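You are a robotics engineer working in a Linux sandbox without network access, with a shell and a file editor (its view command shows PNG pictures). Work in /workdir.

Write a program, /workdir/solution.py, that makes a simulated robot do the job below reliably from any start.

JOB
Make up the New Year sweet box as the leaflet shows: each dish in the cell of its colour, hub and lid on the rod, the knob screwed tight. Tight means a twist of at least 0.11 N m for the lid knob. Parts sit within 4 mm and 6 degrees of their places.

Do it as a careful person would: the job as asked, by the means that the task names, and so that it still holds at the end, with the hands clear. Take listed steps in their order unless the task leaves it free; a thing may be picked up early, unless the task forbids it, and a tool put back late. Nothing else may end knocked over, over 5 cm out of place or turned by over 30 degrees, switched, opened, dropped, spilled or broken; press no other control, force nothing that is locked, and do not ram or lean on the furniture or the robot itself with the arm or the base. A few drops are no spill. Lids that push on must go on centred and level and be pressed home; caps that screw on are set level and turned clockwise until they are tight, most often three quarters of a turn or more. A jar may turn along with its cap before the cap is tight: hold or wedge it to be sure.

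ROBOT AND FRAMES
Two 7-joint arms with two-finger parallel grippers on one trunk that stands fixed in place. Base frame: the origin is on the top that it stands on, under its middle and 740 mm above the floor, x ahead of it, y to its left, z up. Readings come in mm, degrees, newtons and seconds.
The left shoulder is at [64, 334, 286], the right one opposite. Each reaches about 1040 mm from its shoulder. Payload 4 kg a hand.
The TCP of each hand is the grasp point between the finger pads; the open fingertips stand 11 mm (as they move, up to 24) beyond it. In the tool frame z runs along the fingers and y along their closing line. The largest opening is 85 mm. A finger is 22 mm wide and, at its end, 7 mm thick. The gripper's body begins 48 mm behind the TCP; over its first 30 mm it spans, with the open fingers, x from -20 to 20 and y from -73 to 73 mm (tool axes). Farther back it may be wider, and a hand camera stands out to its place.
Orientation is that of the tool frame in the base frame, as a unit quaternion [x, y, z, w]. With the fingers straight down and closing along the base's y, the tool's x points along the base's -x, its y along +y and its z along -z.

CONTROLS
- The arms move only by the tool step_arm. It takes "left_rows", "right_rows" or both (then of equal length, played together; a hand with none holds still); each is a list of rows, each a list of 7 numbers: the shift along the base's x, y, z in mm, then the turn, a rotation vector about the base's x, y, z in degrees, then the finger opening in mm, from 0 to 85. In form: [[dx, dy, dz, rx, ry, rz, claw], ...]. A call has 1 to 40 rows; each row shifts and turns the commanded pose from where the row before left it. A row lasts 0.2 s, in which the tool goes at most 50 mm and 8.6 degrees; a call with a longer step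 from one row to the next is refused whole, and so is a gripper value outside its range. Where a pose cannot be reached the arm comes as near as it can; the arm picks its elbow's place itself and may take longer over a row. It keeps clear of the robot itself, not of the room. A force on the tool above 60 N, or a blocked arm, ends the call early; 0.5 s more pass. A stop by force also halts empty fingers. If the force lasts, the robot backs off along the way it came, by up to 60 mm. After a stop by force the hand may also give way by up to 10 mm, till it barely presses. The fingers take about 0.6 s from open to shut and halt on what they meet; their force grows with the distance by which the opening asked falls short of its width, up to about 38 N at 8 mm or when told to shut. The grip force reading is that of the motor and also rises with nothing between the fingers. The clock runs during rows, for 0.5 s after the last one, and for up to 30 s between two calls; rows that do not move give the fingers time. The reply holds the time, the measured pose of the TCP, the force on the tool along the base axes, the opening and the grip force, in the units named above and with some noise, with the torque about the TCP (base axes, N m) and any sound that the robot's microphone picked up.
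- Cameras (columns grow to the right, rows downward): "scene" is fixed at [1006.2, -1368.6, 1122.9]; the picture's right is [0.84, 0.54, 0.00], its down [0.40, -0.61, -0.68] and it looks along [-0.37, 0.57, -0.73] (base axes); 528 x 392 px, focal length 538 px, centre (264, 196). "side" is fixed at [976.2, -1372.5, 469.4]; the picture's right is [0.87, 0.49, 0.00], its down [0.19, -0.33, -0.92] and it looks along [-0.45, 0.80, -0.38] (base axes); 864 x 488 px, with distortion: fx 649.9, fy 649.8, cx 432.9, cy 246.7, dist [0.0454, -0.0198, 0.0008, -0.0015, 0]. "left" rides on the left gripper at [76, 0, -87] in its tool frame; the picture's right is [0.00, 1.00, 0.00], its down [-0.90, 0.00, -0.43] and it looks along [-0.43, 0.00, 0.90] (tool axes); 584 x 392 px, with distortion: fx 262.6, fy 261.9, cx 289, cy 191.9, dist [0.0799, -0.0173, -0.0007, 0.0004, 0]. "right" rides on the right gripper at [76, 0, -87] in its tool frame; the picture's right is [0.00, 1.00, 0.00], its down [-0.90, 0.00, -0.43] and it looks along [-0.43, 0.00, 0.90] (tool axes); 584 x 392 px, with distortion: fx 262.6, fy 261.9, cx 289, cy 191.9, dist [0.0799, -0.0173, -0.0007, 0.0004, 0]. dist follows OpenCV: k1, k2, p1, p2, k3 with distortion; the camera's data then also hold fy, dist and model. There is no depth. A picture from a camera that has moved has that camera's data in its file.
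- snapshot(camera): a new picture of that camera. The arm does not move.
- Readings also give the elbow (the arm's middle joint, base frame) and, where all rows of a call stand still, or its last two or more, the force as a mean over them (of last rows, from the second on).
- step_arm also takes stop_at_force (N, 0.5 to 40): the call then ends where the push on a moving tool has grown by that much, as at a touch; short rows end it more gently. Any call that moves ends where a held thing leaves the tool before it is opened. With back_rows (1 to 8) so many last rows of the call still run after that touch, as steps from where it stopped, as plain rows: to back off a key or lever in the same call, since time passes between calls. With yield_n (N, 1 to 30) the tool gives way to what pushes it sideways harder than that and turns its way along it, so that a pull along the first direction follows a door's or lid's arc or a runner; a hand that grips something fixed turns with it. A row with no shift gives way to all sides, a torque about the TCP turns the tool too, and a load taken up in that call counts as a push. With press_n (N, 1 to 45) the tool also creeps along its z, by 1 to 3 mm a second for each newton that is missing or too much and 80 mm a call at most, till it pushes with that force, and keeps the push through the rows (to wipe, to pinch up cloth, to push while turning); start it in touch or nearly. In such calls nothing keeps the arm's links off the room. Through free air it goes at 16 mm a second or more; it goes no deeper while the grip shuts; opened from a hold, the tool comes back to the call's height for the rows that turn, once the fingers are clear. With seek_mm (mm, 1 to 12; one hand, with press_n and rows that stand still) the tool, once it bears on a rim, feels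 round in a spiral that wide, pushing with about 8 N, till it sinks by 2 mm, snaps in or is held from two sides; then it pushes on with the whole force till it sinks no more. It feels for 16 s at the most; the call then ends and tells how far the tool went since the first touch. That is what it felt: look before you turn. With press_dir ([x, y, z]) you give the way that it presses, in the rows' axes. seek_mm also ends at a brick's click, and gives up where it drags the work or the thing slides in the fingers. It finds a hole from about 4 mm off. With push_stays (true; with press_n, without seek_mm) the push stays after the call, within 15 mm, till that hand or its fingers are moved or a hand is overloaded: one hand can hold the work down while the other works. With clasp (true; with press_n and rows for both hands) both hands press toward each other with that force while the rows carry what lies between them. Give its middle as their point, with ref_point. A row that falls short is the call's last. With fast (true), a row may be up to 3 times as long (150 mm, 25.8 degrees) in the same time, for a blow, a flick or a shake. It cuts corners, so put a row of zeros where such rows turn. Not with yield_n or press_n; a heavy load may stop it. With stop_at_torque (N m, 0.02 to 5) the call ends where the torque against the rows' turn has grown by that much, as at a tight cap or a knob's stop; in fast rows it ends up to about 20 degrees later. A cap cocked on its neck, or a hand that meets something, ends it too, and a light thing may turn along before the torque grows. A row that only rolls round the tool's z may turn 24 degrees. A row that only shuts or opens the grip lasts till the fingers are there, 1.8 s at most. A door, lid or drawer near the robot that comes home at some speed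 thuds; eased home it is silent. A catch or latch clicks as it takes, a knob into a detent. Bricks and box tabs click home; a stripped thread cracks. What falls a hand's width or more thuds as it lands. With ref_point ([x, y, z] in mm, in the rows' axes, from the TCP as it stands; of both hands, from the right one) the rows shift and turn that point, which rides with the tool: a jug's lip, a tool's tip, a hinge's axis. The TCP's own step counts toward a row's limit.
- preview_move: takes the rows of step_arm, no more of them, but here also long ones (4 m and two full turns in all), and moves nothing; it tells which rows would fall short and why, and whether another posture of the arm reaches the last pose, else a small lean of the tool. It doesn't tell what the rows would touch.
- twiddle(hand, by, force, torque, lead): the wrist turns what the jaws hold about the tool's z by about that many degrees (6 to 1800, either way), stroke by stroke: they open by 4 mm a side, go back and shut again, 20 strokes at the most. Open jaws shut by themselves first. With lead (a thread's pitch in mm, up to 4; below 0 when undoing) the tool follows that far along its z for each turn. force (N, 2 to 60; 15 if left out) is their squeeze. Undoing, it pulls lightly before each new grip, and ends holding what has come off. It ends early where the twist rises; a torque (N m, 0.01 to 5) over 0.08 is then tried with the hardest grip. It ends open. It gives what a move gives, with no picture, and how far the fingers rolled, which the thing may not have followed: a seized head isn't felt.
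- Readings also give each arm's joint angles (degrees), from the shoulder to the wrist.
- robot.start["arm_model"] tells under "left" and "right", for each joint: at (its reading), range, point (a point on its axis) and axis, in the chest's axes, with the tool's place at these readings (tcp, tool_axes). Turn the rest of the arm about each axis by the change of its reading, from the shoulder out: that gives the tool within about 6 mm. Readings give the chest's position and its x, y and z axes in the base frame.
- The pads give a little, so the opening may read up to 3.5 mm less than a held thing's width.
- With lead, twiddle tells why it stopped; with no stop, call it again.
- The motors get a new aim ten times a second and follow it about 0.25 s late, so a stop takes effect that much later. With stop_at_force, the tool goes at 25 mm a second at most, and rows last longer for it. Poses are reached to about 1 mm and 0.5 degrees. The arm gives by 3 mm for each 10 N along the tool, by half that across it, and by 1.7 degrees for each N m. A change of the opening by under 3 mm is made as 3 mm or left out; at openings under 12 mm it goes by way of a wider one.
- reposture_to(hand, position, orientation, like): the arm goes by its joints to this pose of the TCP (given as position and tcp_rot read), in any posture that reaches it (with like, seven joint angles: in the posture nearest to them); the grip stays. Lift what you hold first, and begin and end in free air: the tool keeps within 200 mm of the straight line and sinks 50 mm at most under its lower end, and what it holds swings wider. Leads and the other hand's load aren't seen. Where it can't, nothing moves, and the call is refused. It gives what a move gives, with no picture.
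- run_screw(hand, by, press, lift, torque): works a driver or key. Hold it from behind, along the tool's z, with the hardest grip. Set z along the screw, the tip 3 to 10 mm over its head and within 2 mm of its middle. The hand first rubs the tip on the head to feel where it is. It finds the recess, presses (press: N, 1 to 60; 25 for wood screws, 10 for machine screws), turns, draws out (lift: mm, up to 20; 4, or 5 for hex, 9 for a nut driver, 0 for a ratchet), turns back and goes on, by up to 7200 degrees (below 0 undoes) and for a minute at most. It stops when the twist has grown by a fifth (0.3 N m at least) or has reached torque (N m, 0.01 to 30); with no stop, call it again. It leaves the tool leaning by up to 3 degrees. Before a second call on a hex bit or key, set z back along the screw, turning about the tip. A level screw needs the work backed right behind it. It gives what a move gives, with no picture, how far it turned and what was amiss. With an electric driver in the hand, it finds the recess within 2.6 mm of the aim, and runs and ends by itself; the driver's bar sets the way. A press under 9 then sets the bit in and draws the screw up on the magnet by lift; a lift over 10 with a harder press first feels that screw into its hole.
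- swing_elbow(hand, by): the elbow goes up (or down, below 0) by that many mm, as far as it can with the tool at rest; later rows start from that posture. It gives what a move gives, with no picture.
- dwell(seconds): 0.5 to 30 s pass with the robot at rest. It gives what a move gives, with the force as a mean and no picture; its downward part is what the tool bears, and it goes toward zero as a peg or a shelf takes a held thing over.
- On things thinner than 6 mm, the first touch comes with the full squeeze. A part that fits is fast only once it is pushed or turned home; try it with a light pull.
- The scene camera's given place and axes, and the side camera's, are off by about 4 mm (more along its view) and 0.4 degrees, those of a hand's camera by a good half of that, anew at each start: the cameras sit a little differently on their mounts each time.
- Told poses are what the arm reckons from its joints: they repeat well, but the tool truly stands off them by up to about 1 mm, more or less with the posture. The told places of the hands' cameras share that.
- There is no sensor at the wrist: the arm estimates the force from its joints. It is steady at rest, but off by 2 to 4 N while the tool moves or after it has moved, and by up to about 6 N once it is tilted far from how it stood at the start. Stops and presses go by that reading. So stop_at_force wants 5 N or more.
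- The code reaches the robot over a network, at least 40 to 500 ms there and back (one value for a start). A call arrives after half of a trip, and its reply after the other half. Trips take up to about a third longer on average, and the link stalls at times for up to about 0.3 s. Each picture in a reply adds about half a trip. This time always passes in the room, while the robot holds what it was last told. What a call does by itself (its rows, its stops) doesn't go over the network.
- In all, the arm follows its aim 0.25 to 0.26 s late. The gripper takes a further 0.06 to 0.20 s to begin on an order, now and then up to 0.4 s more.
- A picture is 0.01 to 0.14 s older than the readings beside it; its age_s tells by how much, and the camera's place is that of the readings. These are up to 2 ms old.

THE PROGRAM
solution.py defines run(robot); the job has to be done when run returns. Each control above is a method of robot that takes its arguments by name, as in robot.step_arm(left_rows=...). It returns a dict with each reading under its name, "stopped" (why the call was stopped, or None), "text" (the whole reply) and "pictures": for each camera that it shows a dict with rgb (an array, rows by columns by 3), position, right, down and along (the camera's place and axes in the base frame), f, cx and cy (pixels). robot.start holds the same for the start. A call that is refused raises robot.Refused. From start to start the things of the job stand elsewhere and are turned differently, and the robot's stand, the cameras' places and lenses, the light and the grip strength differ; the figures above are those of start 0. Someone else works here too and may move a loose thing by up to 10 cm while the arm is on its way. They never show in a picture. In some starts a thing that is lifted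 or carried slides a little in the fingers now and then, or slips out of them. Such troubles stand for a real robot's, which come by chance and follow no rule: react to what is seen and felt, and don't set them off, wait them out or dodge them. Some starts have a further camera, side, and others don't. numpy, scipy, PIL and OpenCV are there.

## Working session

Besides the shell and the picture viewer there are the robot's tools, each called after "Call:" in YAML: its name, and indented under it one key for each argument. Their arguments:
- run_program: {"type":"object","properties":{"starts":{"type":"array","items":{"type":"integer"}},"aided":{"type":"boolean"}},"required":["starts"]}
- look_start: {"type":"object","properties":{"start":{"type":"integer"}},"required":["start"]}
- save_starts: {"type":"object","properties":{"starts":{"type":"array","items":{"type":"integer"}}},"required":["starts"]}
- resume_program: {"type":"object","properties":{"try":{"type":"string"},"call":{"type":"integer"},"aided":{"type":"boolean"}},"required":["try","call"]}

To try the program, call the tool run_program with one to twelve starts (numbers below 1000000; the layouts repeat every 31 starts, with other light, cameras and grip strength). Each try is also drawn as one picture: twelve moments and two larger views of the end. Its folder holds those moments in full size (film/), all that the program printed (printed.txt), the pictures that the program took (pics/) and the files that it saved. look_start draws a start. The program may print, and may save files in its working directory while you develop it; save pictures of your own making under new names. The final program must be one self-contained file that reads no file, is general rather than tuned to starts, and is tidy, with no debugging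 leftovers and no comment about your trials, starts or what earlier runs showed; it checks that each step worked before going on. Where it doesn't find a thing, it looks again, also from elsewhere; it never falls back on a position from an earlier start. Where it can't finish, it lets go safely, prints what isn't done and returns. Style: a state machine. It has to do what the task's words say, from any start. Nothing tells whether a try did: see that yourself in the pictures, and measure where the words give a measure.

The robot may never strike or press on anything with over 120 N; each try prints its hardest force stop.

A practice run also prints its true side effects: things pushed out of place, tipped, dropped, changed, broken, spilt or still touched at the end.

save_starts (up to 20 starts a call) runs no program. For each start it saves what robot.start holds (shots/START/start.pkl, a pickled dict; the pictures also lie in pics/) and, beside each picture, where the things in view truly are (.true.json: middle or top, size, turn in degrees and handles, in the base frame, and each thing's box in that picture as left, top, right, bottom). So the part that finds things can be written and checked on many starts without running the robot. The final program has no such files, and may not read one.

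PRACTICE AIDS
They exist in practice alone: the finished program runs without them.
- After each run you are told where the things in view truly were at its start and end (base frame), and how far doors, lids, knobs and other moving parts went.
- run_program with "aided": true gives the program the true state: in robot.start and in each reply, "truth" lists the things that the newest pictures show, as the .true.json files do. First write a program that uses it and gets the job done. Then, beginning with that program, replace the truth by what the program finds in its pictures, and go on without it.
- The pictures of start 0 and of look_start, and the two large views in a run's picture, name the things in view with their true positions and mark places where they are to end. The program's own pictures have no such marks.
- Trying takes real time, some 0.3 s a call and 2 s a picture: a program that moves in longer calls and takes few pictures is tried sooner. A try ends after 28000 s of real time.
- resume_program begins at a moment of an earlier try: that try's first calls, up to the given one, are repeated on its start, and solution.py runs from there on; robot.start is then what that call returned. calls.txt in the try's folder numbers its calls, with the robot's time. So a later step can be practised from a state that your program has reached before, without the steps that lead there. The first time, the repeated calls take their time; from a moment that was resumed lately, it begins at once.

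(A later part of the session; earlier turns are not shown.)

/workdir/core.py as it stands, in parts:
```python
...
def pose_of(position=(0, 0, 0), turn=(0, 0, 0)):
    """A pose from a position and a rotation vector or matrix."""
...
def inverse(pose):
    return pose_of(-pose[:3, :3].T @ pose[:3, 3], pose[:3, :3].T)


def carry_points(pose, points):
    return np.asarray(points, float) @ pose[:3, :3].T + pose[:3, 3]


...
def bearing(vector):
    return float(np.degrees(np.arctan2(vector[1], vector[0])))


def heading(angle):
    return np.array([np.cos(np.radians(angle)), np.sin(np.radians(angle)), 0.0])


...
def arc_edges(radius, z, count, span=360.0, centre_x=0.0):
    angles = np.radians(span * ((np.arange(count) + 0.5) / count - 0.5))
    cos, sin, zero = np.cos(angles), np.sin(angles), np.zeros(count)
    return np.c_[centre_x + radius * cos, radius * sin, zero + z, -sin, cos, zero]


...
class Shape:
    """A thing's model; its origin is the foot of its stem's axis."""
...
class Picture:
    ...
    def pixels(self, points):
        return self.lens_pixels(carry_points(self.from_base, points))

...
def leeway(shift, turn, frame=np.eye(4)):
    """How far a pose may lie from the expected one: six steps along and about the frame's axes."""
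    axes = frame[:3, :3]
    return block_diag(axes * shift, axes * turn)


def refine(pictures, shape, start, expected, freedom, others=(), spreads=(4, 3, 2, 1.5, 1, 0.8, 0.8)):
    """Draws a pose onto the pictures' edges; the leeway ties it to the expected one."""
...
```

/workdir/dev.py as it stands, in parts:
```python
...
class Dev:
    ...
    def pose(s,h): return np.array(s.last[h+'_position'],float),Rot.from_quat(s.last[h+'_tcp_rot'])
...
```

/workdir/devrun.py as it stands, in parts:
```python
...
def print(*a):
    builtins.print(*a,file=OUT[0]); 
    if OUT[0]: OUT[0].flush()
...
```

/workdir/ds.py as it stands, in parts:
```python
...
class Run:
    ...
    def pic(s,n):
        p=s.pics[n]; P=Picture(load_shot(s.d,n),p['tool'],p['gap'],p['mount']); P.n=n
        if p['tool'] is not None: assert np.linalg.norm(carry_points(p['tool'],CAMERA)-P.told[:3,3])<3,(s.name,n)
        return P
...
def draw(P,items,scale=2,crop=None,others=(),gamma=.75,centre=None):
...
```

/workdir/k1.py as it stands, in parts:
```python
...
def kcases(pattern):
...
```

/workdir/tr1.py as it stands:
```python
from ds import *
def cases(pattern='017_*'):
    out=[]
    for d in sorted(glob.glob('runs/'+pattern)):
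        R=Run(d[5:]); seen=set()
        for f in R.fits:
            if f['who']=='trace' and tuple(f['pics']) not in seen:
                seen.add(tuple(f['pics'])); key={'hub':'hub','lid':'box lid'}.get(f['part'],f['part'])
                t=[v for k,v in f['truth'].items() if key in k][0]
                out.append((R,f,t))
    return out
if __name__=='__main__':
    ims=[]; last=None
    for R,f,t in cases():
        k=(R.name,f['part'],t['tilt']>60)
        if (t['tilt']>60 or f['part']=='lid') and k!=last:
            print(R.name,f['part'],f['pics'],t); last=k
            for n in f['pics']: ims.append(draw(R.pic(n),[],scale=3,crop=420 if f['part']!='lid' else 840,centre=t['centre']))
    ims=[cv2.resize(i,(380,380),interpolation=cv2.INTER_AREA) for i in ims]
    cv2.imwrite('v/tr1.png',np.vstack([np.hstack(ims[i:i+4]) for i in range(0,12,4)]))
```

```bash
cd /workdir; cat devrun.py; cat k1.py; cat tr4.py; cat ds.py; cat ed.py; cat build.sh
```

```text
"""dev wrapper: logs calls, fits and truth"""
import sys,pickle,time,copy
sys.path.insert(0,'/workdir')
import numpy as np
import core
from core import *
import builtins
OUT=[None]
def print(*a):
    builtins.print(*a,file=OUT[0]); 
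    if OUT[0]: OUT[0].flush()
def both(*a):
    print('>>',*a)
    if OUT[0] and not str(a[0]).endswith('is in place'): builtins.print(*a)
core.print=both
NAMES={id(getattr(core,n)):n for n in ('DISH','HUB','LID','KNOB','TRAY','MAT')}
def nm(shape): return NAMES.get(id(shape),'TRAY')
def pp(p): return '(%.1f %.1f %.1f) yaw %.1f tilt %.1f'%(*p[:3,3],bearing(p[:3,0]),tilt_of(p))
class Log:
    def __init__(s,robot,verbose=True):
        s.r=robot; s.start=robot.start; s.Refused=robot.Refused; s.log=[]; s.n=0; s.truth={}; s.v=verbose; s.t=0; s.npic=0
    def __getattr__(s,name):
        f=getattr(s.r,name)
        def call(**kw):
            try: r=f(**kw)
            except s.Refused as e:
                s.log.append((name,kw,('refused',str(e)))); print('   REFUSED',name,e); raise
            s.n+=1; s.log.append((name,kw,r))
            for t in r.get('truth') or []: s.truth[t['name']]=t
            s.t=r.get('t',s.t)
            if name=='snapshot':
                for p in r['pictures'].values(): p['n']=s.n
                s.npic+=1
            elif name=='preview_move':
                if 'short' in r['text']: print('   #%d preview'%s.n,r['text'][:170])
            else:
                h='left' if 'left_rows' in kw or kw.get('hand')=='left' else 'right'
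                extra=[l for l in r['text'].split('\n') if not l.startswith(('t:','left_','right_','chest','right joints','left joints','truth'))]
                if name=='reposture_to': print('   REPOSTURE like',kw['like'])
                if s.v or extra: print('   #%d %.0fs %s[%d] %s %s gap %s F %s q %s %s'%(s.n,s.t,name[:4],len(kw.get(h+'_rows',[])),h[0],r[h+'_position'],r[h+'_finger_gap'],r[h+'_contact_force'],np.round(r[h+'_joint angles']).astype(int).tolist(),[e[:200] for e in extra] or ''))
            return r
        return call
FITS=[]; PICS={}
def patch(L,hook=None):
    if not hasattr(core,'_fit'): core._fit=core.fit; core._init=Picture.__init__
    def init(self,shot,*a,**k): core._init(self,shot,*a,**k); self.n=shot.get('n',0)
    Picture.__init__=init
    def fit(pictures,shape,guesses,freedom,others=(),tries=12):
        m=core._fit(pictures,shape,guesses,freedom,others,tries); who=sys._getframe(1).f_code.co_name
        for p in pictures: PICS[p.n]=dict(tool=p.tool,gap=p.gap,mount=inverse(p.told)@p.pose)
        FITS.append(dict(who=who,caller=sys._getframe(2).f_code.co_name,pics=[p.n for p in pictures],shape=nm(shape),guesses=list(guesses),freedom=freedom,
                         others=[(nm(a),b) for a,b in others],members=[(nm(a),b) for a,b in getattr(shape,'members',())],pose=m.pose,merit=m.merit,count=m.count,truth=dict(L.truth),
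                         part=L.job.part.name if L.job.part else None,tray=L.job.room.tray,
                         bodies=[(nm(a),b) for a,b in L.job.room.bodies(but=L.job.part)]))
        if who not in ("sightings","trace","find_anyhow"):
            print('      fit %s %s %s %s q %.2f n %d m %.2f moved %.1f/%.1f %s'%(who,nm(shape),[p.n for p in pictures],pp(m.pose),m.quality,m.count,m.merit,distance(m.pose,guesses[0]),np.linalg.norm(turn_between(m.pose,guesses[0])),err(L,shape,m.pose)))
        return m
    core.fit=fit
CEN={'DISH':(-.8,0,23.5),'HUB':(0,0,24.5),'LID':(0,0,20),'KNOB':(0,0,11),'TRAY':(0,0,42),'MAT':(0,0,-4)}
KEY={'DISH':'dish','HUB':'hub','LID':'box lid','KNOB':'knob','TRAY':'round sweet','MAT':'box board'}
def err(L,shape,pose):
    n=nm(shape); c=carry_points(pose,CEN[n]); ts=[t for k,t in L.truth.items() if KEY[n] in k]
    if not ts: return ''
    t=min(ts,key=lambda t:np.linalg.norm(c-t['centre']))
    return '| true %s d %s tilt %s'%(t['name'][:6],(c-t['centre']).round(1),t['tilt'])+(' dyaw %.1f'%wrapped(bearing(pose[:3,0])-t['yaw']) if n=='DISH' else '')
def make(L):
    job=Job(L); L.job=job
    for st in State:
        n=st.name.lower()
        if hasattr(job,n) and n!='choose':
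            def w(f=getattr(job,n),n=n):
                print('== %s %s (call %d, %.0fs, real %.0f)'%(n,job.part.name if job.part else '',L.n,L.t,time.time()-T0)); return f()
            setattr(job,n,w)
    ident=job.identify
    def identify(s):
        r=ident(s)
        print('      sightings',len(s),'; '.join('%s %s m %.2f dt %.2f %s'%(p.name[:6],pp(x.match.pose),x.match.merit,unlikeness(p.tint,x.tint),err(L,p.shape,x.match.pose)[2:]) for p,x in r.items()).replace('; ','\n                  '))
        rest=[x for x in s if all(apart(x.match.pose,y.match.pose)>15 for y in r.values())]
        if rest: print('        unused',[(nm(x.shape),x.match.pose[:3,3].round().tolist(),round(x.match.merit,2),[round(float(v),2) for v in x.tint]) for x in rest][:8])
        return r
    job.identify=identify
    rc=job.read_cells
    def read_cells(p):
        rc(p); print('      mount',job.arm.mount[:3,3].round(2),turn_between(np.eye(4),job.arm.mount).round(2),'white',job.arm.white.round(2),'tray',pp(job.room.tray))
        print('      cells',[(d.name[:4],round(bearing(d.seat[:3,0]) + bearing(job.room.tray[:3,0]))%360,round(bearing(d.tint))%360,round(float(np.linalg.norm(d.tint)),2)) for d in job.dishes])
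    job.read_cells=read_cells
    tr=job.trace
    def trace():
        try: return tr()
        finally:
            key={'hub':'hub','lid':'box lid'}.get(job.part.name,job.part.name); t=[v for k,v in L.truth.items() if key in k]
            p=job.part.pose
            if t: both('   TRACE %s true %s tilt %s (%.0f from tray) -> %s'%(job.part.name,t[0]['centre'],t[0]['tilt'],np.linalg.norm(np.subtract(t[0]['centre'][:2],job.room.tray[:2,3])),'None' if p is None else 'err %s tilt %.0f'%((carry_points(p,CEN[nm(job.part.shape)])-t[0]['centre']).round(),tilt_of(p))))
    job.trace=trace
    return job
def strip(log):
    out=[]
    for name,kw,r in log:
        if isinstance(r,dict):
            r=dict(r); r['pictures']={k:{a:b for a,b in p.items() if a!='rgb'} for k,p in (r.get('pictures') or {}).items()}
        out.append((name,kw,r))
    return out
T0=time.time()
def run(robot,tweak=None):
    global T0; T0=time.time(); FITS.clear(); OUT[0]=open('verbose.txt','w')
    L=Log(robot); patch(L); job=make(L)
    if tweak: tweak(job,L)
    try: job.run()
    except Exception:
        import traceback; both('CRASH',traceback.format_exc()[-500:])
    finally:
        both('END calls %d pics %d sim %.0f real %.0f setbacks %d tight %s'%(L.n,L.npic,L.t,time.time()-T0,sum(p.setbacks for p in job.parts),job.tight))
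        pickle.dump((FITS,PICS),open('fits.pkl','wb'))
        if getattr(robot,'fake',False) is not True:
            pickle.dump((robot.start,strip(L.log)),open('log.pkl','wb')); open('core_used.py','w').write(open('/workdir/core.py').read())


def drops(prob=1.0,only=None,frac=None,seed=0):
    """fault injection: lets each part go once at a random point of its way"""
    def tweak(job,L):
        rng=np.random.default_rng([seed,int(abs(L.start['right_joint angles'][0]*10)),int(L.start['pictures']['scene']['rgb'].sum())])
        done=set(); co=job.carry_over
        def carry_over(set_downs):
            arm,part=job.arm,job.part
            if part in done or (only and not any(o in part.name for o in only)): return co(set_downs)
            done.add(part)
            if rng.random()>prob: return co(set_downs)
            def follow(poses):
                del arm.follow
                u=rng.uniform(*(frac or (0.15,1.0))); k=max(1,int(u*len(poses))); w=arm.load
                rows=[arm.row_to(p) for p in poses[max(0,k-38):k]] if k<=38 else None
                if rows is None:
                    arm.play(poses[:k-30]); rows=[arm.row_to(p) for p in poses[k-30:k]]
                arm.load=None; arm.claw=w+8
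                rows+=[arm.row_to(p) for p in (poses[k:k+2] or poses[-1:])]
                arm.read(L.step_arm(**{arm.side+'_rows':rows}))
                arm.wait(2); arm.claw=0.; arm.wait(4); arm.aim=arm.tool
                p=arm.tool@job.hold
                both('INJECT drop %s at %.2f: %s, %.0f from tray'%(part.name,u,pp(p),apart(p,job.room.tray)))
                job.watch=part.name
                raise Dropped('it slipped out of the fingers')
            arm.follow=follow
            try: return co(set_downs)
            finally: arm.__dict__.pop('follow',None)
        job.carry_over=carry_over
    return tweak


def resumed(robot,startno,part,placed=(),then=None):
    """continue from a moment after a drop"""
    s0=pickle.load(open('/workdir/shots/%d/start.pkl'%startno,'rb'))
    for k in ('arm_model','chest position','chest axes'): robot.start.setdefault(k,s0[k])
    robot.start['pictures']={**s0['pictures'],**(robot.start.get('pictures') or {})}
    def tweak(job,L):
        st=job.study_tray; once=[]
        job.arm.claw=job.idle.claw=OPEN
        def study_tray():
            r=st()
            if not once:
                once.append(1)
                for p in job.parts:
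                    if any(k in p.name for k in placed): p.placed=True; p.pose=job.room.tray@p.seat
                    if part[0] in p.name: p.pose=upright((*part[1],8)); p.fell=True
            return r
        job.study_tray=study_tray
        if then: then(job,L)
    run(robot,tweak)


def stop_after(name):
    def then(job,L):
        ci=job.count_in
        def count_in():
            r=ci()
            return State.DONE if name in job.part.name else r
        job.count_in=count_in
    return then
from ds import *
def kcases(pattern):
    out=[]
    for d in sorted(glob.glob('runs/'+pattern)):
        R=Run(d[5:]); seen={}
        for f in R.fits:
            if f['part']=='knob' and f['who'] in('find_anyhow','study_knob') and f['caller'] in('trace','locate') and 'lid knob' in f['truth']:
                seen[(f['pics'][0],f['who'])]=f
        out+=[(R,f,f['truth']['lid knob']) for f in seen.values()]
    return out
if __name__=='__main__':
    rows=[]; last=None
    for R,f,t in kcases('023*'):
        k=(R.name,tuple(t['centre']))
        if k!=last and (t['tilt']>60 or R.name[-2:]=='15'):
            print(R.name,f['who'],f['pics'],t); last=k
            ims=[draw(R.pic(n),[],scale=4,crop=240,centre=t['centre'],gamma=.9) for n in f['pics']]
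            rows.append(np.hstack((ims+[ims[0]*0]*3)[:3]))
    rows+=[rows[0]*0]*(len(rows)%2)
    cv2.imwrite('v/k1.png',np.hstack([np.vstack(rows[0::2]),np.vstack(rows[1::2])]))
from tr2 import *
def setup(R,f):
    j=job_for(R,f); bodies=[(SH[a],b) for a,b in f['bodies']]
    j.room.box=lambda: Assembly([(a,inverse(f['tray'])@b) for a,b in bodies if apart(b,f['tray'])<90],34)
    return j
def e(f,t,m): return np.linalg.norm(carry_points(m.pose,CEN[NM[f['part'][-3:]]])-t['centre'])+abs(tilt_of(m.pose)-t['tilt'])/2
NM={'ish':'DISH','hub':'HUB','lid':'LID','nob':'KNOB'}
def work(i):
    R,f,t=C[i]; j=setup(R,f); t0=time.time()
    P=[R.pic(n) for n in f['pics']]
    centre=np.array([*(np.array(t['centre'][:2])+np.random.default_rng(i).normal(size=2)*30),40.])
    m=j.find_anyhow(P,centre,100,[upright((*centre[:2],8))])
    return '%s %s %s tilt %d -> %s %.0fs'%(R.name[4:],f['part'][:6],f['pics'],t['tilt'],m and '%.2f/%d err %.1f'%(m.merit,m.evidence,e(f,t,m)),time.time()-t0)
def work2(a):
    name,k=a; R=Run(name); F=[f for f in R.fits if f['who']=='sightings' and f['caller'] in('search',) and f['part']==k]
    seen=[]; out=[]
    for f in F:
        if f['pics'] in seen: continue
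        key={'hub':'hub','lid':'box lid'}.get(k,k); t=[v for n,v in f['truth'].items() if key in n]
        if not t or t[0]['tilt']<60: continue
        seen.append(f['pics']); t=t[0]
        if len(seen)>8: break
        P=R.pic(f['pics'][0]); j=setup(R,f); d=P.tool[:3,:3]@np.array([-np.sin(np.radians(12)),0,np.cos(np.radians(12))]); c=P.eye+400*d
        m=j.find_anyhow([P],c,170)
        out.append('%s %s %s off %.0f tilt %d -> %s'%(name,k,f['pics'],abs(c[:2]-t['centre'][:2]).max(),t['tilt'],m and '%.2f/%d err %.1f'%(m.merit,m.evidence,e(f,t,m))))
    return '\n'.join(out)
if __name__=='__main__':
    p=Pool(2)
    for r in p.imap(work,range(len(C))): print(r,flush=True)
    for r in p.imap(work2,sorted({(R.name,f['part']) for R,f,t in C if t['tilt']>60})): print(r,flush=True)
"""datasets of logged fits"""
import pickle,sys,glob,os
sys.path.insert(0,'/workdir')
import numpy as np, core
from core import *
from mont import mont
SH=dict(DISH=DISH,HUB=HUB,LID=LID,KNOB=KNOB,TRAY=TRAY,MAT=MAT)
CEN={'DISH':(-.8,0,23.5),'HUB':(0,0,24.5),'LID':(0,0,20),'KNOB':(0,0,11),'TRAY':(0,0,42),'MAT':(0,0,-4)}
KEY={'DISH':'dish','HUB':'hub','LID':'box lid','KNOB':'knob','TRAY':'round sweet','MAT':'box board'}
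import json
_IDX={}
def load_shot(d,n):
    if d not in _IDX:
        calls=[int(l.split()[0]) for l in open(d+'/calls.txt') if 'snapshot' in l]
        if os.path.exists(d+'/log.pkl') and int(os.path.basename(d)[:3])>17:
            log=[x for x in pickle.load(open(d+'/log.pkl','rb'))[1] if isinstance(x[2],dict)]; calls=[i+1 for i,x in enumerate(log) if x[0]=='snapshot']
        fs=sorted([x for x in glob.glob(d+'/pics/*.png') if not os.path.basename(x).startswith('000')],key=lambda x:int(os.path.basename(x).split('_')[0]))
        _IDX[d]=dict(zip(calls[::-1],fs[::-1]))
    f=_IDX[d][n]
    sh=json.load(open(f[:-3]+'json')); sh['rgb']=cv2.imread(f)[...,::-1]; return sh
class Run:
    def __init__(s,name):
        s.name=name; s.d=d='/workdir/runs/'+name
        s.fits,s.pics=pickle.load(open(d+'/fits.pkl','rb'))
    def pic(s,n):
        p=s.pics[n]; P=Picture(load_shot(s.d,n),p['tool'],p['gap'],p['mount']); P.n=n
        if p['tool'] is not None: assert np.linalg.norm(carry_points(p['tool'],CAMERA)-P.told[:3,3])<3,(s.name,n)
        return P
def err(truth,name,pose):
    c=carry_points(pose,CEN[name]); ts=[t for t in (truth.values() if isinstance(truth,dict) else truth) if KEY[name] in t['name']]
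    if not ts: return None,None
    t=min(ts,key=lambda t:np.linalg.norm(c-t['centre']))
    return c-t['centre'],t
def pp(p): return '(%.1f %.1f %.1f) yaw %.1f tilt %.1f'%(*p[:3,3],bearing(p[:3,0]),tilt_of(p))
def draw(P,items,scale=2,crop=None,others=(),gamma=.75,centre=None):
    im=cv2.resize(P.rgb.clip(0,255).astype(np.uint8)[...,::-1],None,fx=scale,fy=scale,interpolation=cv2.INTER_CUBIC)
    im=(255*(im/255.)**gamma).astype(np.uint8)
    allp=[]
    for k,(shape,pose) in enumerate(items):
        e=P.edges_of(shape,pose,others)
        if not len(e): continue
        px=(P.pixels(carry_points(pose,e[:,:3]))+.5)*scale-.5
        if k==0: allp=px
        for p in px: cv2.circle(im,(int(p[0]*16),int(p[1]*16)),20,[(0,255,0),(255,255,0),(255,0,255)][k%3],-1,cv2.LINE_AA,4)
    if centre is not None: allp=(P.pixels(np.array([centre]))+.5)*scale
    if crop and len(allp):
        c=((allp.min(0)+allp.max(0))/2).astype(int)
        im=cv2.getRectSubPix(im,(crop,crop),(float(c[0]),float(c[1])))
    return im
def rep(f,a,b,n=1):
    p='/workdir/src/'+[x for x in __import__('os').listdir('/workdir/src') if x.startswith(str(f))][0]
    s=open(p).read(); assert s.count(a)>=1,('missing',a[:60]); assert n==0 or s.count(a)==n,('count',s.count(a),a[:60]); open(p,'w').write(s.replace(a,b))
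#!/bin/sh
cd /workdir; cat src/*.py > core.py
```

```bash
cd /workdir; ./build.sh; cat tr2.py | head -40; ls runs | tail -30; python k1.py
```

```text
from tr1 import *
import time,re
from multiprocessing import Pool
class J(Job):
    def __init__(s): pass
def job_for(R,f):
    txt=open(R.d+'/verbose.txt').read(); j=J(); j.room=Room(()); j.parts=j.room.parts=leaflet_parts()
    j.arm=type('A',(),{})(); j.arm.white=np.array([float(x) for x in re.search(r'white \[([^\]]*)\]',txt).group(1).split()])
    cells={a:tint(h,s) for a,y,h,s in eval(re.search(r'cells (\[.*\])',txt).group(1))}
    for p in j.parts:
        if p.shape is DISH: p.tint=cells[p.name[:4]]
    j.part=[p for p in j.parts if p.name==f['part']][0]; j.room.tray=f['tray']
    return j
def work(i):
    R,f,t=C[i]; j=job_for(R,f); shape=j.part.shape; t0=time.time()
    P=[R.pic(n) for n in f['pics']]; bodies=[(SH[a],b) for a,b in f['bodies']]
    # point looked at
    A=np.zeros((3,3)); b=np.zeros(3)
    for p in P:
        d=p.tool[:3,:3]@np.array([-np.sin(np.radians(12)),0,np.cos(np.radians(12))]); M=np.eye(3)-np.outer(d,d); A+=M; b+=M@p.eye
    inj=[x for x in R.fits if x['who']=='trace' and x['pics']==f['pics']][0]
    centre=np.array([*(np.array(t['centre'][:2])+np.random.default_rng(i).normal(size=2)*30),40.])
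    boxed=[(a,b) for a,b in bodies if apart(b,f['tray'])<90]
    Q=[p.without(boxed) for p in P]
    G=[g for p in P for g in poses_anyhow(p,shape,j.part.tint,j.arm.white,centre,60)]; t1=time.time()
    rank=[k%60 for k,g in enumerate(G) if np.linalg.norm(carry_points(g,CEN[f['shape']])[:2]-t['centre'][:2])<14 and abs(tilt_of(g)-t['tilt'])<25]
    G2=[g for g in G if (s:=j.tint_at(P,shape,g)) is not None and j.likeliest(shape,s) is j.part]
    ms=sorted([refine(Q,shape,g,g,leeway((6,6,12),(10,10,10)),spreads=(6,5,4,3,2,1.5,1,.8)) for g in G2],key=lambda m:-m.evidence)
    ms=sorted([fit(Q,shape,[m.pose],LOOSE,[(a,b) for a,b in boxed if apart(b,m.pose)<a.radius+70],tries=16) for m in ms[:12]],key=lambda m:-m.evidence)
    def e(m): return np.linalg.norm(carry_points(m.pose,CEN[f['shape']])-t['centre'])+abs(tilt_of(m.pose)-t['tilt'])/2
    good=[m for m in ms if e(m)<7]; bad=[m for m in ms if e(m)>=7]
    return '%s %s %s tilt %d rank %s n %d good %.2f/%d (%.1f) bad %.2f/%d (%.0f)  %.0fs+%.0fs'%(R.name[4:],f['part'][:6],f['pics'],t['tilt'],sorted(rank)[:2],len(G2),*((good[0].merit,good[0].evidence,e(good[0])) if good else (0,0,0)),*((bad[0].merit,bad[0].evidence,e(bad[0])) if bad else (0,0,0)),t1-t0,time.time()-t1)
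C=[]; last=None
for c in cases(sys.argv[1] if len(sys.argv)>1 else '017_*'):
    k=(c[0].name,c[1]['part'],tuple(c[2]['centre']))
    if k!=last and not (c[1]['part']=='lid' and C[-1][1]['part']=='lid'): C.append(c)
    last=k
if __name__=='__main__':
    for r in Pool(2).imap(work,range(len(C))): print(r,flush=True)
014_start13
014_start19
014_start22
014_start26
014_start29
014_start3
014_start4
014_start6
014_start8
015_start31
015_start38
015_start40
015_start42
017_start1
017_start2
017_start3
017_start4
017_start5
017_start7
018_start2
019_start5
020_start1
021_start5
022_start1
023_start11
023_start12
023_start14
023_start15
023_start27
023_start9
023_start11 find_anyhow [343, 346, 351] {'name': 'lid knob', 'centre': [593.0, -727.0, 19.0], 'size': [30.0, 30.0, 22.0], 'yaw': 126.0, 'tilt': 180, 'foot_top_z': [8.0, 30.0]}
023_start14 find_anyhow [410, 413, 416] {'name': 'lid knob', 'centre': [527.0, -606.0, 78.0], 'size': [30.0, 30.0, 22.0], 'yaw': 89.0, 'tilt': 180, 'foot_top_z': [67.0, 89.0]}
023_start15 study_knob [402, 405, 408] {'name': 'lid knob', 'centre': [391.0, -668.0, 19.0], 'size': [30.0, 30.0, 22.0], 'yaw': -53.0, 'tilt': 0, 'foot_top_z': [8.0, 30.0]}
023_start27 find_anyhow [377, 380, 383] {'name': 'lid knob', 'centre': [412.0, -138.0, 19.0], 'size': [30.0, 30.0, 22.0], 'yaw': 123.0, 'tilt': 180, 'foot_top_z': [8.0, 30.0]}
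023_start27 study_knob [433, 436, 439] {'name': 'lid knob', 'centre': [223.0, 138.0, 19.0], 'size': [30.0, 30.0, 22.0], 'yaw': 163.0, 'tilt': 180, 'foot_top_z': [8.0, 30.0]}
023_start27 study_knob [491, 494, 497] {'name': 'lid knob', 'centre': [225.0, 137.0, 19.0], 'size': [30.0, 30.0, 22.0], 'yaw': 162.0, 'tilt': 180, 'foot_top_z': [8.0, 30.0]}
023_start27 study_knob [546, 549, 552] {'name': 'lid knob', 'centre': [224.0, 137.0, 19.0], 'size': [30.0, 30.0, 22.0], 'yaw': 161.0, 'tilt': 180, 'foot_top_z': [8.0, 30.0]}
023_start27 find_anyhow [577, 580, 583] {'name': 'lid knob', 'centre': [263.0, 168.0, 22.0], 'size': [30.0, 30.0, 22.0], 'yaw': 86.0, 'tilt': 83, 'foot_top_z': [1.0, 43.0]}
023_start27 find_anyhow [635, 638, 641] {'name': 'lid knob', 'centre': [328.0, -50.0, 81.0], 'size': [30.0, 30.0, 22.0], 'yaw': 52.0, 'tilt': 83, 'foot_top_z': [60.0, 102.0]}
```

View /workdir/v/k1.png

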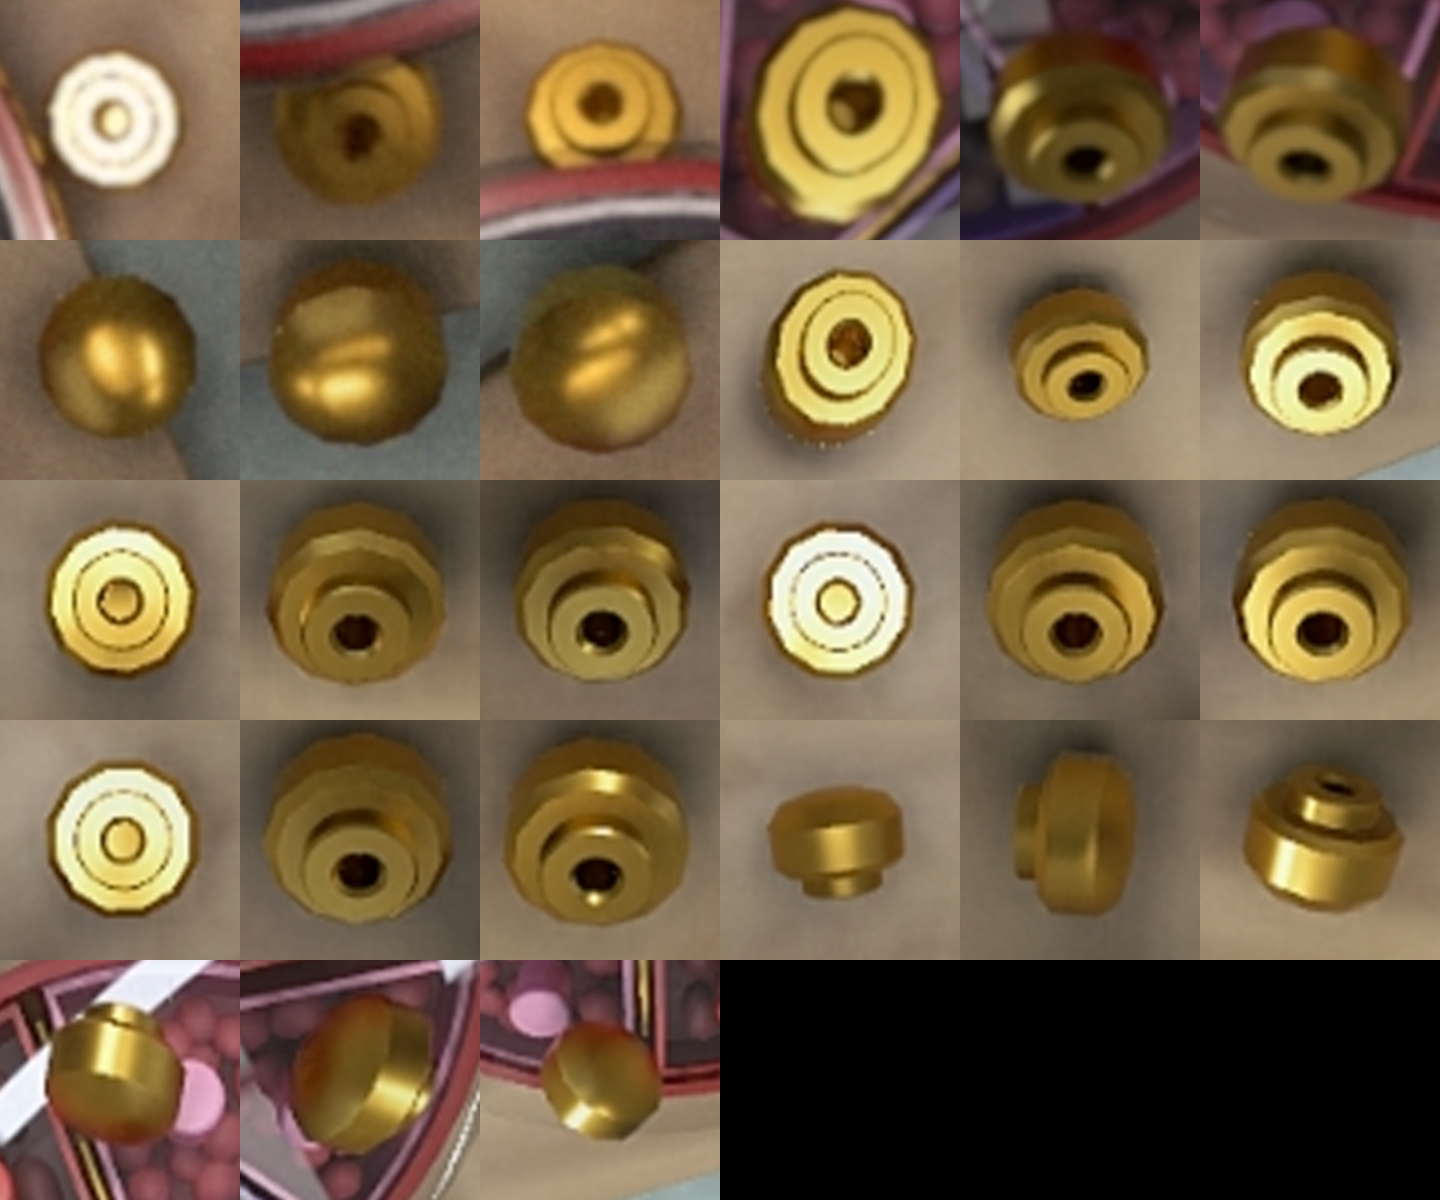

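```bash
cd /workdir; cat > k2.py <<'E'
from k1 import *
import matplotlib
C=[]; last=None
for R,f,t in kcases('023*'):
    k=(R.name,tuple(t['centre']))
    if k!=last and t['tilt']>170: C.append((R,f,t))
    last=k
mini=Shape(np.vstack([arc_edges(3.4,0,14),arc_edges(8.3,0,24),arc_edges(14.6,8.5,24)]),None,15,22,16,rings=((0,8.3,0,6),(0,14.6,8.5,17)))
rs=np.arange(1,17,.1); zs=np.arange(-2,24,.1); M=np.zeros((len(zs),len(rs))); N=M.copy()
rows=[]
for R,f,t in C:
    P=[R.pic(n) for n in f['pics']]
    g=pose_of(np.array(t['centre'])+11*UP,(180,0,0))
    m=fit(P,mini,[g],leeway((1.5,1.5,.7),(.1,.1,.1)),tries=30); print(R.name,(m.pose[:3,3]-g[:3,3]).round(1),round(m.merit,2))
    rows.append(np.hstack([draw(p,[(mini,m.pose)],scale=6,crop=330,gamma=.9) for p in P]))
    for p in P:
        eye=carry_points(inverse(m.pose),p.eye); b=bearing(eye)
        L=np.log(p.smooth+30); gx=cv2.Sobel(L,cv2.CV_32F,1,0,ksize=1); gy=cv2.Sobel(L,cv2.CV_32F,0,1,ksize=1); G=np.sqrt((gx**2+gy**2).sum(2))
        for a in np.arange(-100,101,10):
            RR,ZZ=np.meshgrid(rs,zs); pts=RR[...,None]*heading(b+a)+ZZ[...,None]*UP
            px=p.pixels(carry_points(m.pose,pts.reshape(-1,3))).reshape(*RR.shape,2).astype(np.float32)
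            M+=np.minimum(cv2.remap(G,px,None,cv2.INTER_CUBIC),.4); N+=1
M/=N
im=cv2.applyColorMap((255*M/M.max()).clip(0,255).astype(np.uint8),cv2.COLORMAP_JET); im=cv2.resize(im,None,fx=4,fy=4)
for r in range(2,17,2): cv2.putText(im,str(r),(int((r-1)*40)-5,15),0,.5,(255,255,255)); cv2.line(im,(int((r-1)*40),20),(int((r-1)*40),1040),(255,255,255))
for z in range(0,24,2): cv2.putText(im,str(z),(0,int((z+2)*40)),0,.5,(255,255,255)); cv2.line(im,(20,int((z+2)*40)),(640,int((z+2)*40)),(255,255,255))
A=np.vstack(rows[2:5]); A=cv2.copyMakeBorder(A,0,im.shape[0]-A.shape[0],0,0,0)
cv2.imwrite('v/k2.png',np.hstack([im,A]))
E
sed -i '/import matplotlib/d' k2.py; python k2.py
```

```text
023_start11 [-1.   0.1 -1. ] 0.45
023_start14 [ 0.3  0.2 -0.3] 0.49
023_start27 [0.  0.9 0.1] 0.59
023_start27 [ 0.5 -0.4  0.5] 0.59
023_start27 [-0.8  0.2 -0.1] 0.6
023_start27 [0.2 0.6 0.4] 0.6
```

View /workdir/v/k2.png

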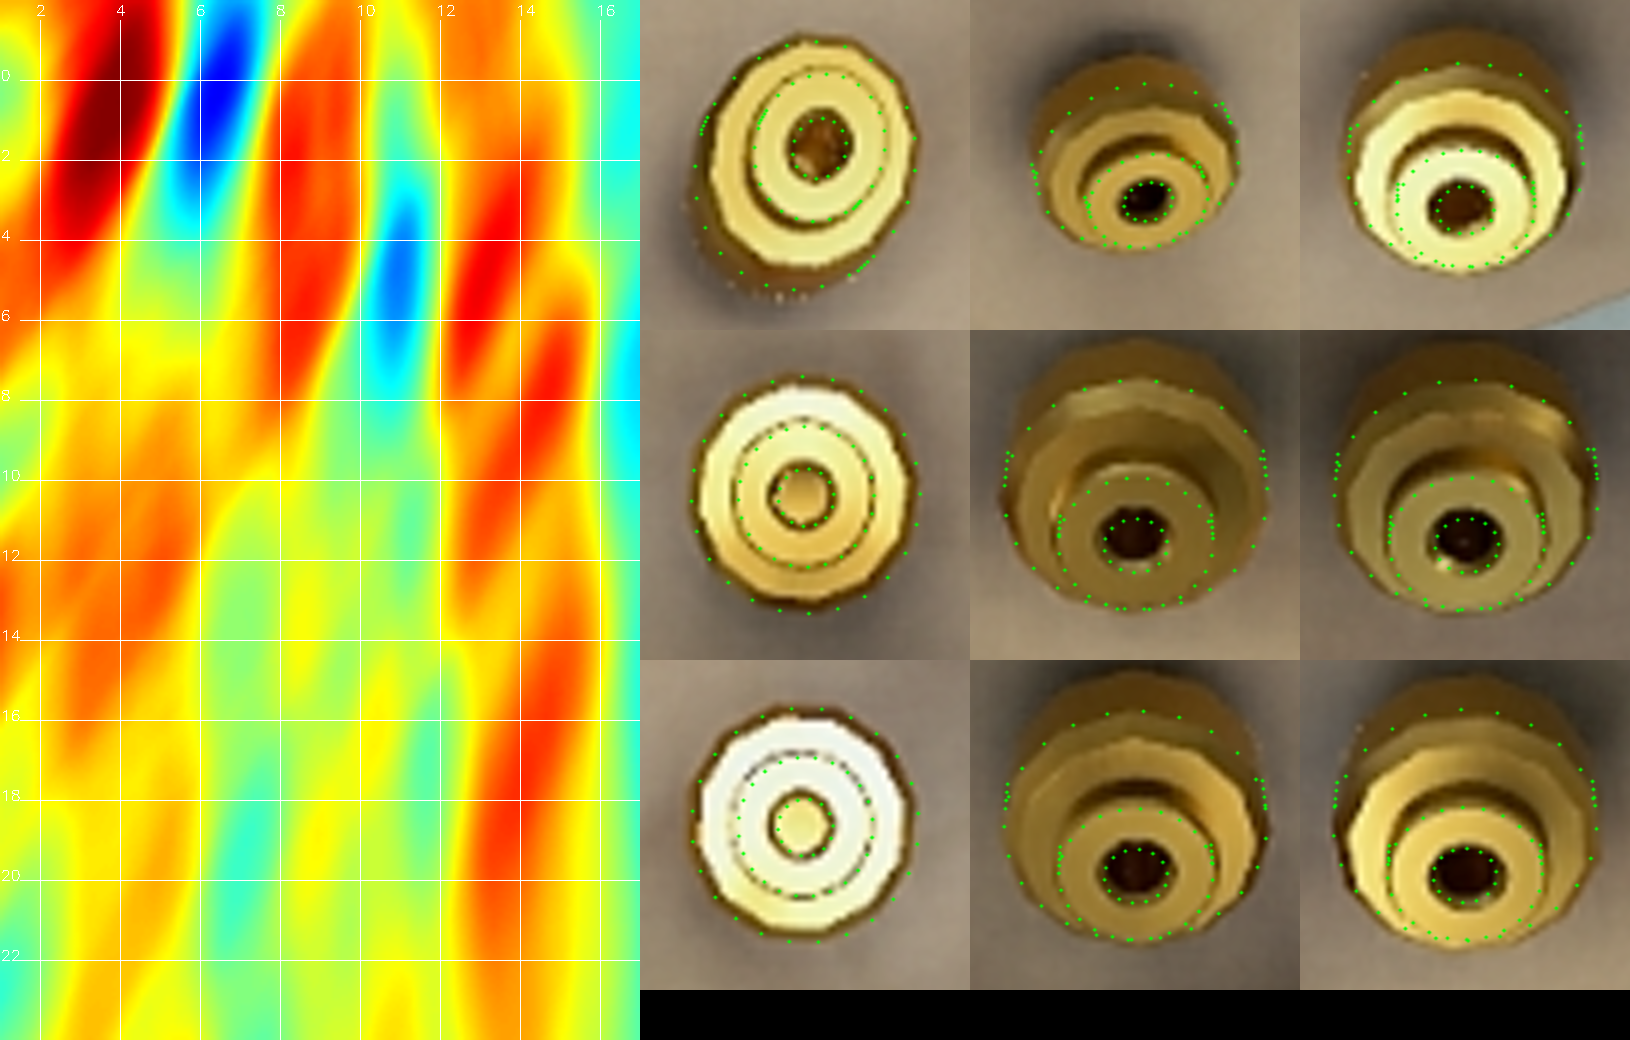

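```bash
cd /workdir; cat > k3.py <<'E'
from k1 import *
from multiprocessing import Pool
def knob(v):
    edges=[arc_edges(v['hr'],0,12),arc_edges(v['fr'],v['fz'],20),arc_edges(v['br'],v['bz'],14),arc_edges(v['ur'],v['bz'],24),arc_edges(v['cr'],v['cz'],24),arc_edges(v['cr'],v['tz'],18)]
    return Shape(np.vstack(edges),KNOB.plan,15,22,16,rings=((0,v['fr'],v['fz'],v['bz']),(0,v['ur'],v['bz'],v['bz']+1),(0,v['cr'],v['cz'],v['tz'])),dome=(v['dr'],v['db'],v['dt']),paint=KNOB.paint,flank=KNOB.flank,stem=KNOB.stem,waist=KNOB.waist)
V=dict(hr=3.7,fr=8.4,fz=.2,br=8.8,bz=5.,ur=13.1,cr=14.7,cz=7.8,tz=16.3,dr=15,db=13,dt=22.8)
def allcases():
    C=[]; seen=set()
    for R,f,t in kcases('01[47]*')+kcases('023*'):
        k=(R.name,tuple(t['centre']),f['who'])
        if k not in seen: C.append((R,f,t))
        seen.add(k)
    return C
def truepose(P,t,shape):
    c=np.array(t['centre']); G=[pose_of(c,t['tilt']*heading(w))@pose_of(-11*UP) for w in (range(0,360,20) if 3<t['tilt']<175 else (0,))]
    return fit(P,shape,G,leeway((1,1,.6),(2,2,.1) if 3<t['tilt']<175 else (.1,.1,.1)),tries=12)
def score(a):
    v,i=a; P,pose,t=D[i]; sh=knob(v)
    return max(refine(P,sh,pose,pose,leeway((.7,.7,.5),(1,1,.1)),spreads=s).merit for s in((1,.8,.8),(1.5,1,.8,.8)))
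if __name__=='__main__':
    D=[]
    for R,f,t in allcases():
        P=[R.pic(n) for n in f['pics']]; m=truepose(P,t,knob(V)); D.append((P,m.pose,t)); print(R.name[2:],f['who'][:5],t['tilt'],'%.2f old %.2f'%(m.merit,truepose(P,t,KNOB).merit),(carry_points(m.pose,11*UP)-t['centre']).round(1),end=' | ')
    pool=Pool(2); tl=np.array([d[2]['tilt'] for d in D]); groups=[tl<20,(tl>20)&(tl<60),(tl>60)&(tl<120),tl>120]
    def total(v):
        s=np.array(pool.map(score,[(v,i) for i in range(len(D))])); return np.mean([s[g].mean() for g in groups]),[round(s[g].mean(),3) for g in groups]
    best=total(V); print('\n',best)
    for step in (.6,.3,.3,.15):
        for k in V:
            for s in (step,-step):
                while (r:=total({**V,k:V[k]+s}))[0]>best[0]+2e-4: V[k]=round(V[k]+s,2); best=r
        print(best,V,flush=True)
E
time python k3.py
```

```text
4_start10 study 0 0.61 old 0.64 [-0.5 -0.8 -0.8] | 4_start13 study 10 0.63 old 0.67 [-0.3  0.1 -0.5] | 4_start13 study 0 0.69 old 0.73 [ 0.3 -0.2 -0.8] | 4_start19 study 0 0.68 old 0.71 [-0.4 -0.8  0.1] | 4_start22 study 0 0.64 old 0.71 [-0.4 -0.4 -0.8] | 4_start26 study 10 0.70 old 0.73 [-0.   0.3  0. ] | 4_start26 study 0 0.70 old 0.74 [ 0.1  0.9 -0.6] | 4_start29 study 51 0.50 old 0.56 [-0.5 -0.7  0.2] | 4_start29 study 0 0.67 old 0.73 [ 0.4 -0.3 -0.5] | 4_start3 study 0 0.70 old 0.75 [-0.4  0.2  0.3] | 4_start4 study 0 0.68 old 0.71 [ 0.7  0.1 -0.5] | 4_start6 study 0 0.64 old 0.66 [ 0.2 -1.3  0. ] | 4_start8 study 49 0.58 old 0.67 [-0.2 -0.1 -0.3] | 4_start8 study 0 0.60 old 0.66 [-0.3  0.3 -0.3] | 7_start3 study 0 0.70 old 0.74 [-0.2 -0.2  0.2] | 7_start4 study 0 0.65 old 0.69 [ 0.8  1.1 -0.1] | 3_start11 study 0 0.61 old 0.63 [0.  1.  0.1] | 3_start11 find_ 180 0.46 old 0.41 [-0.9  0.3 -0.4] | 3_start12 study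 0 0.69 old 0.72 [ 0.3  0.4 -0.9] | 3_start14 study 0 0.61 old 0.64 [ 0.5 -0.1 -0.8] | 3_start14 find_ 180 0.56 old 0.54 [ 0.   0.2 -0.3] | 3_start15 study 0 0.66 old 0.71 [ 0.4  0.4 -0.4] | 3_start27 study 0 0.75 old 0.78 [-0.2 -0.4 -0.6] | 3_start27 find_ 180 0.68 old 0.65 [ 0.2  0.2 -0.7] | 3_start27 study 180 0.66 old 0.65 [-0.1  0.7  0.3] | 3_start27 study 180 0.64 old 0.64 [ 0.4 -0.3 -0.1] | 3_start27 study 180 0.65 old 0.67 [-0.6  0.3  0. ] | 3_start27 study 180 0.62 old 0.66 [ 0.2  0.6 -0.2] | 3_start27 find_ 83 0.42 old 0.41 [-0.6  0.7 -0.3] | 3_start27 study 83 0.44 old 0.44 [-0.7  0.7 -0.3] | 3_start27 study 0 0.73 old 0.76 [ 0.1 -0.2 -0.2] | 3_start27 find_ 83 0.63 old 0.66 [ 0.7  0.4 -0. ] | 3_start9 study 0 0.67 old 0.70 [ 0.2  0.3 -0.1] | 
 (np.float64(0.5777415934744269), [np.float64(0.668), np.float64(0.537), np.float64(0.495), np.float64(0.611)])
(np.float64(0.6061282937795769), [np.float64(0.711), np.float64(0.592), np.float64(0.494), np.float64(0.627)]) {'hr': 4.3, 'fr': 8.4, 'fz': 0.2, 'br': 8.8, 'bz': 5.6, 'ur': 13.1, 'cr': 14.7, 'cz': 7.2, 'tz': 15.7, 'dr': 15, 'db': 13.6, 'dt': 22.2}
(np.float64(0.6258469182795604), [np.float64(0.71), np.float64(0.606), np.float64(0.507), np.float64(0.681)]) {'hr': 4.3, 'fr': 8.1, 'fz': 0.2, 'br': 8.5, 'bz': 5.0, 'ur': 12.8, 'cr': 14.7, 'cz': 6.9, 'tz': 16.0, 'dr': 15, 'db': 13.9, 'dt': 22.2}
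(np.float64(0.6262667739978719), [np.float64(0.712), np.float64(0.606), np.float64(0.503), np.float64(0.683)]) {'hr': 4.3, 'fr': 8.1, 'fz': 0.2, 'br': 8.5, 'bz': 5.0, 'ur': 12.8, 'cr': 14.7, 'cz': 7.2, 'tz': 16.0, 'dr': 15, 'db': 13.9, 'dt': 22.2}
(np.float64(0.6300154009568202), [np.float64(0.715), np.float64(0.613), np.float64(0.508), np.float64(0.684)]) {'hr': 4.15, 'fr': 8.1, 'fz': 0.2, 'br': 8.5, 'bz': 5.0, 'ur': 12.8, 'cr': 14.7, 'cz': 7.05, 'tz': 16.0, 'dr': 14.85, 'db': 14.05, 'dt': 22.2}
real	0m58.608s
user	1m31.252s
sys	0m0.895s
```

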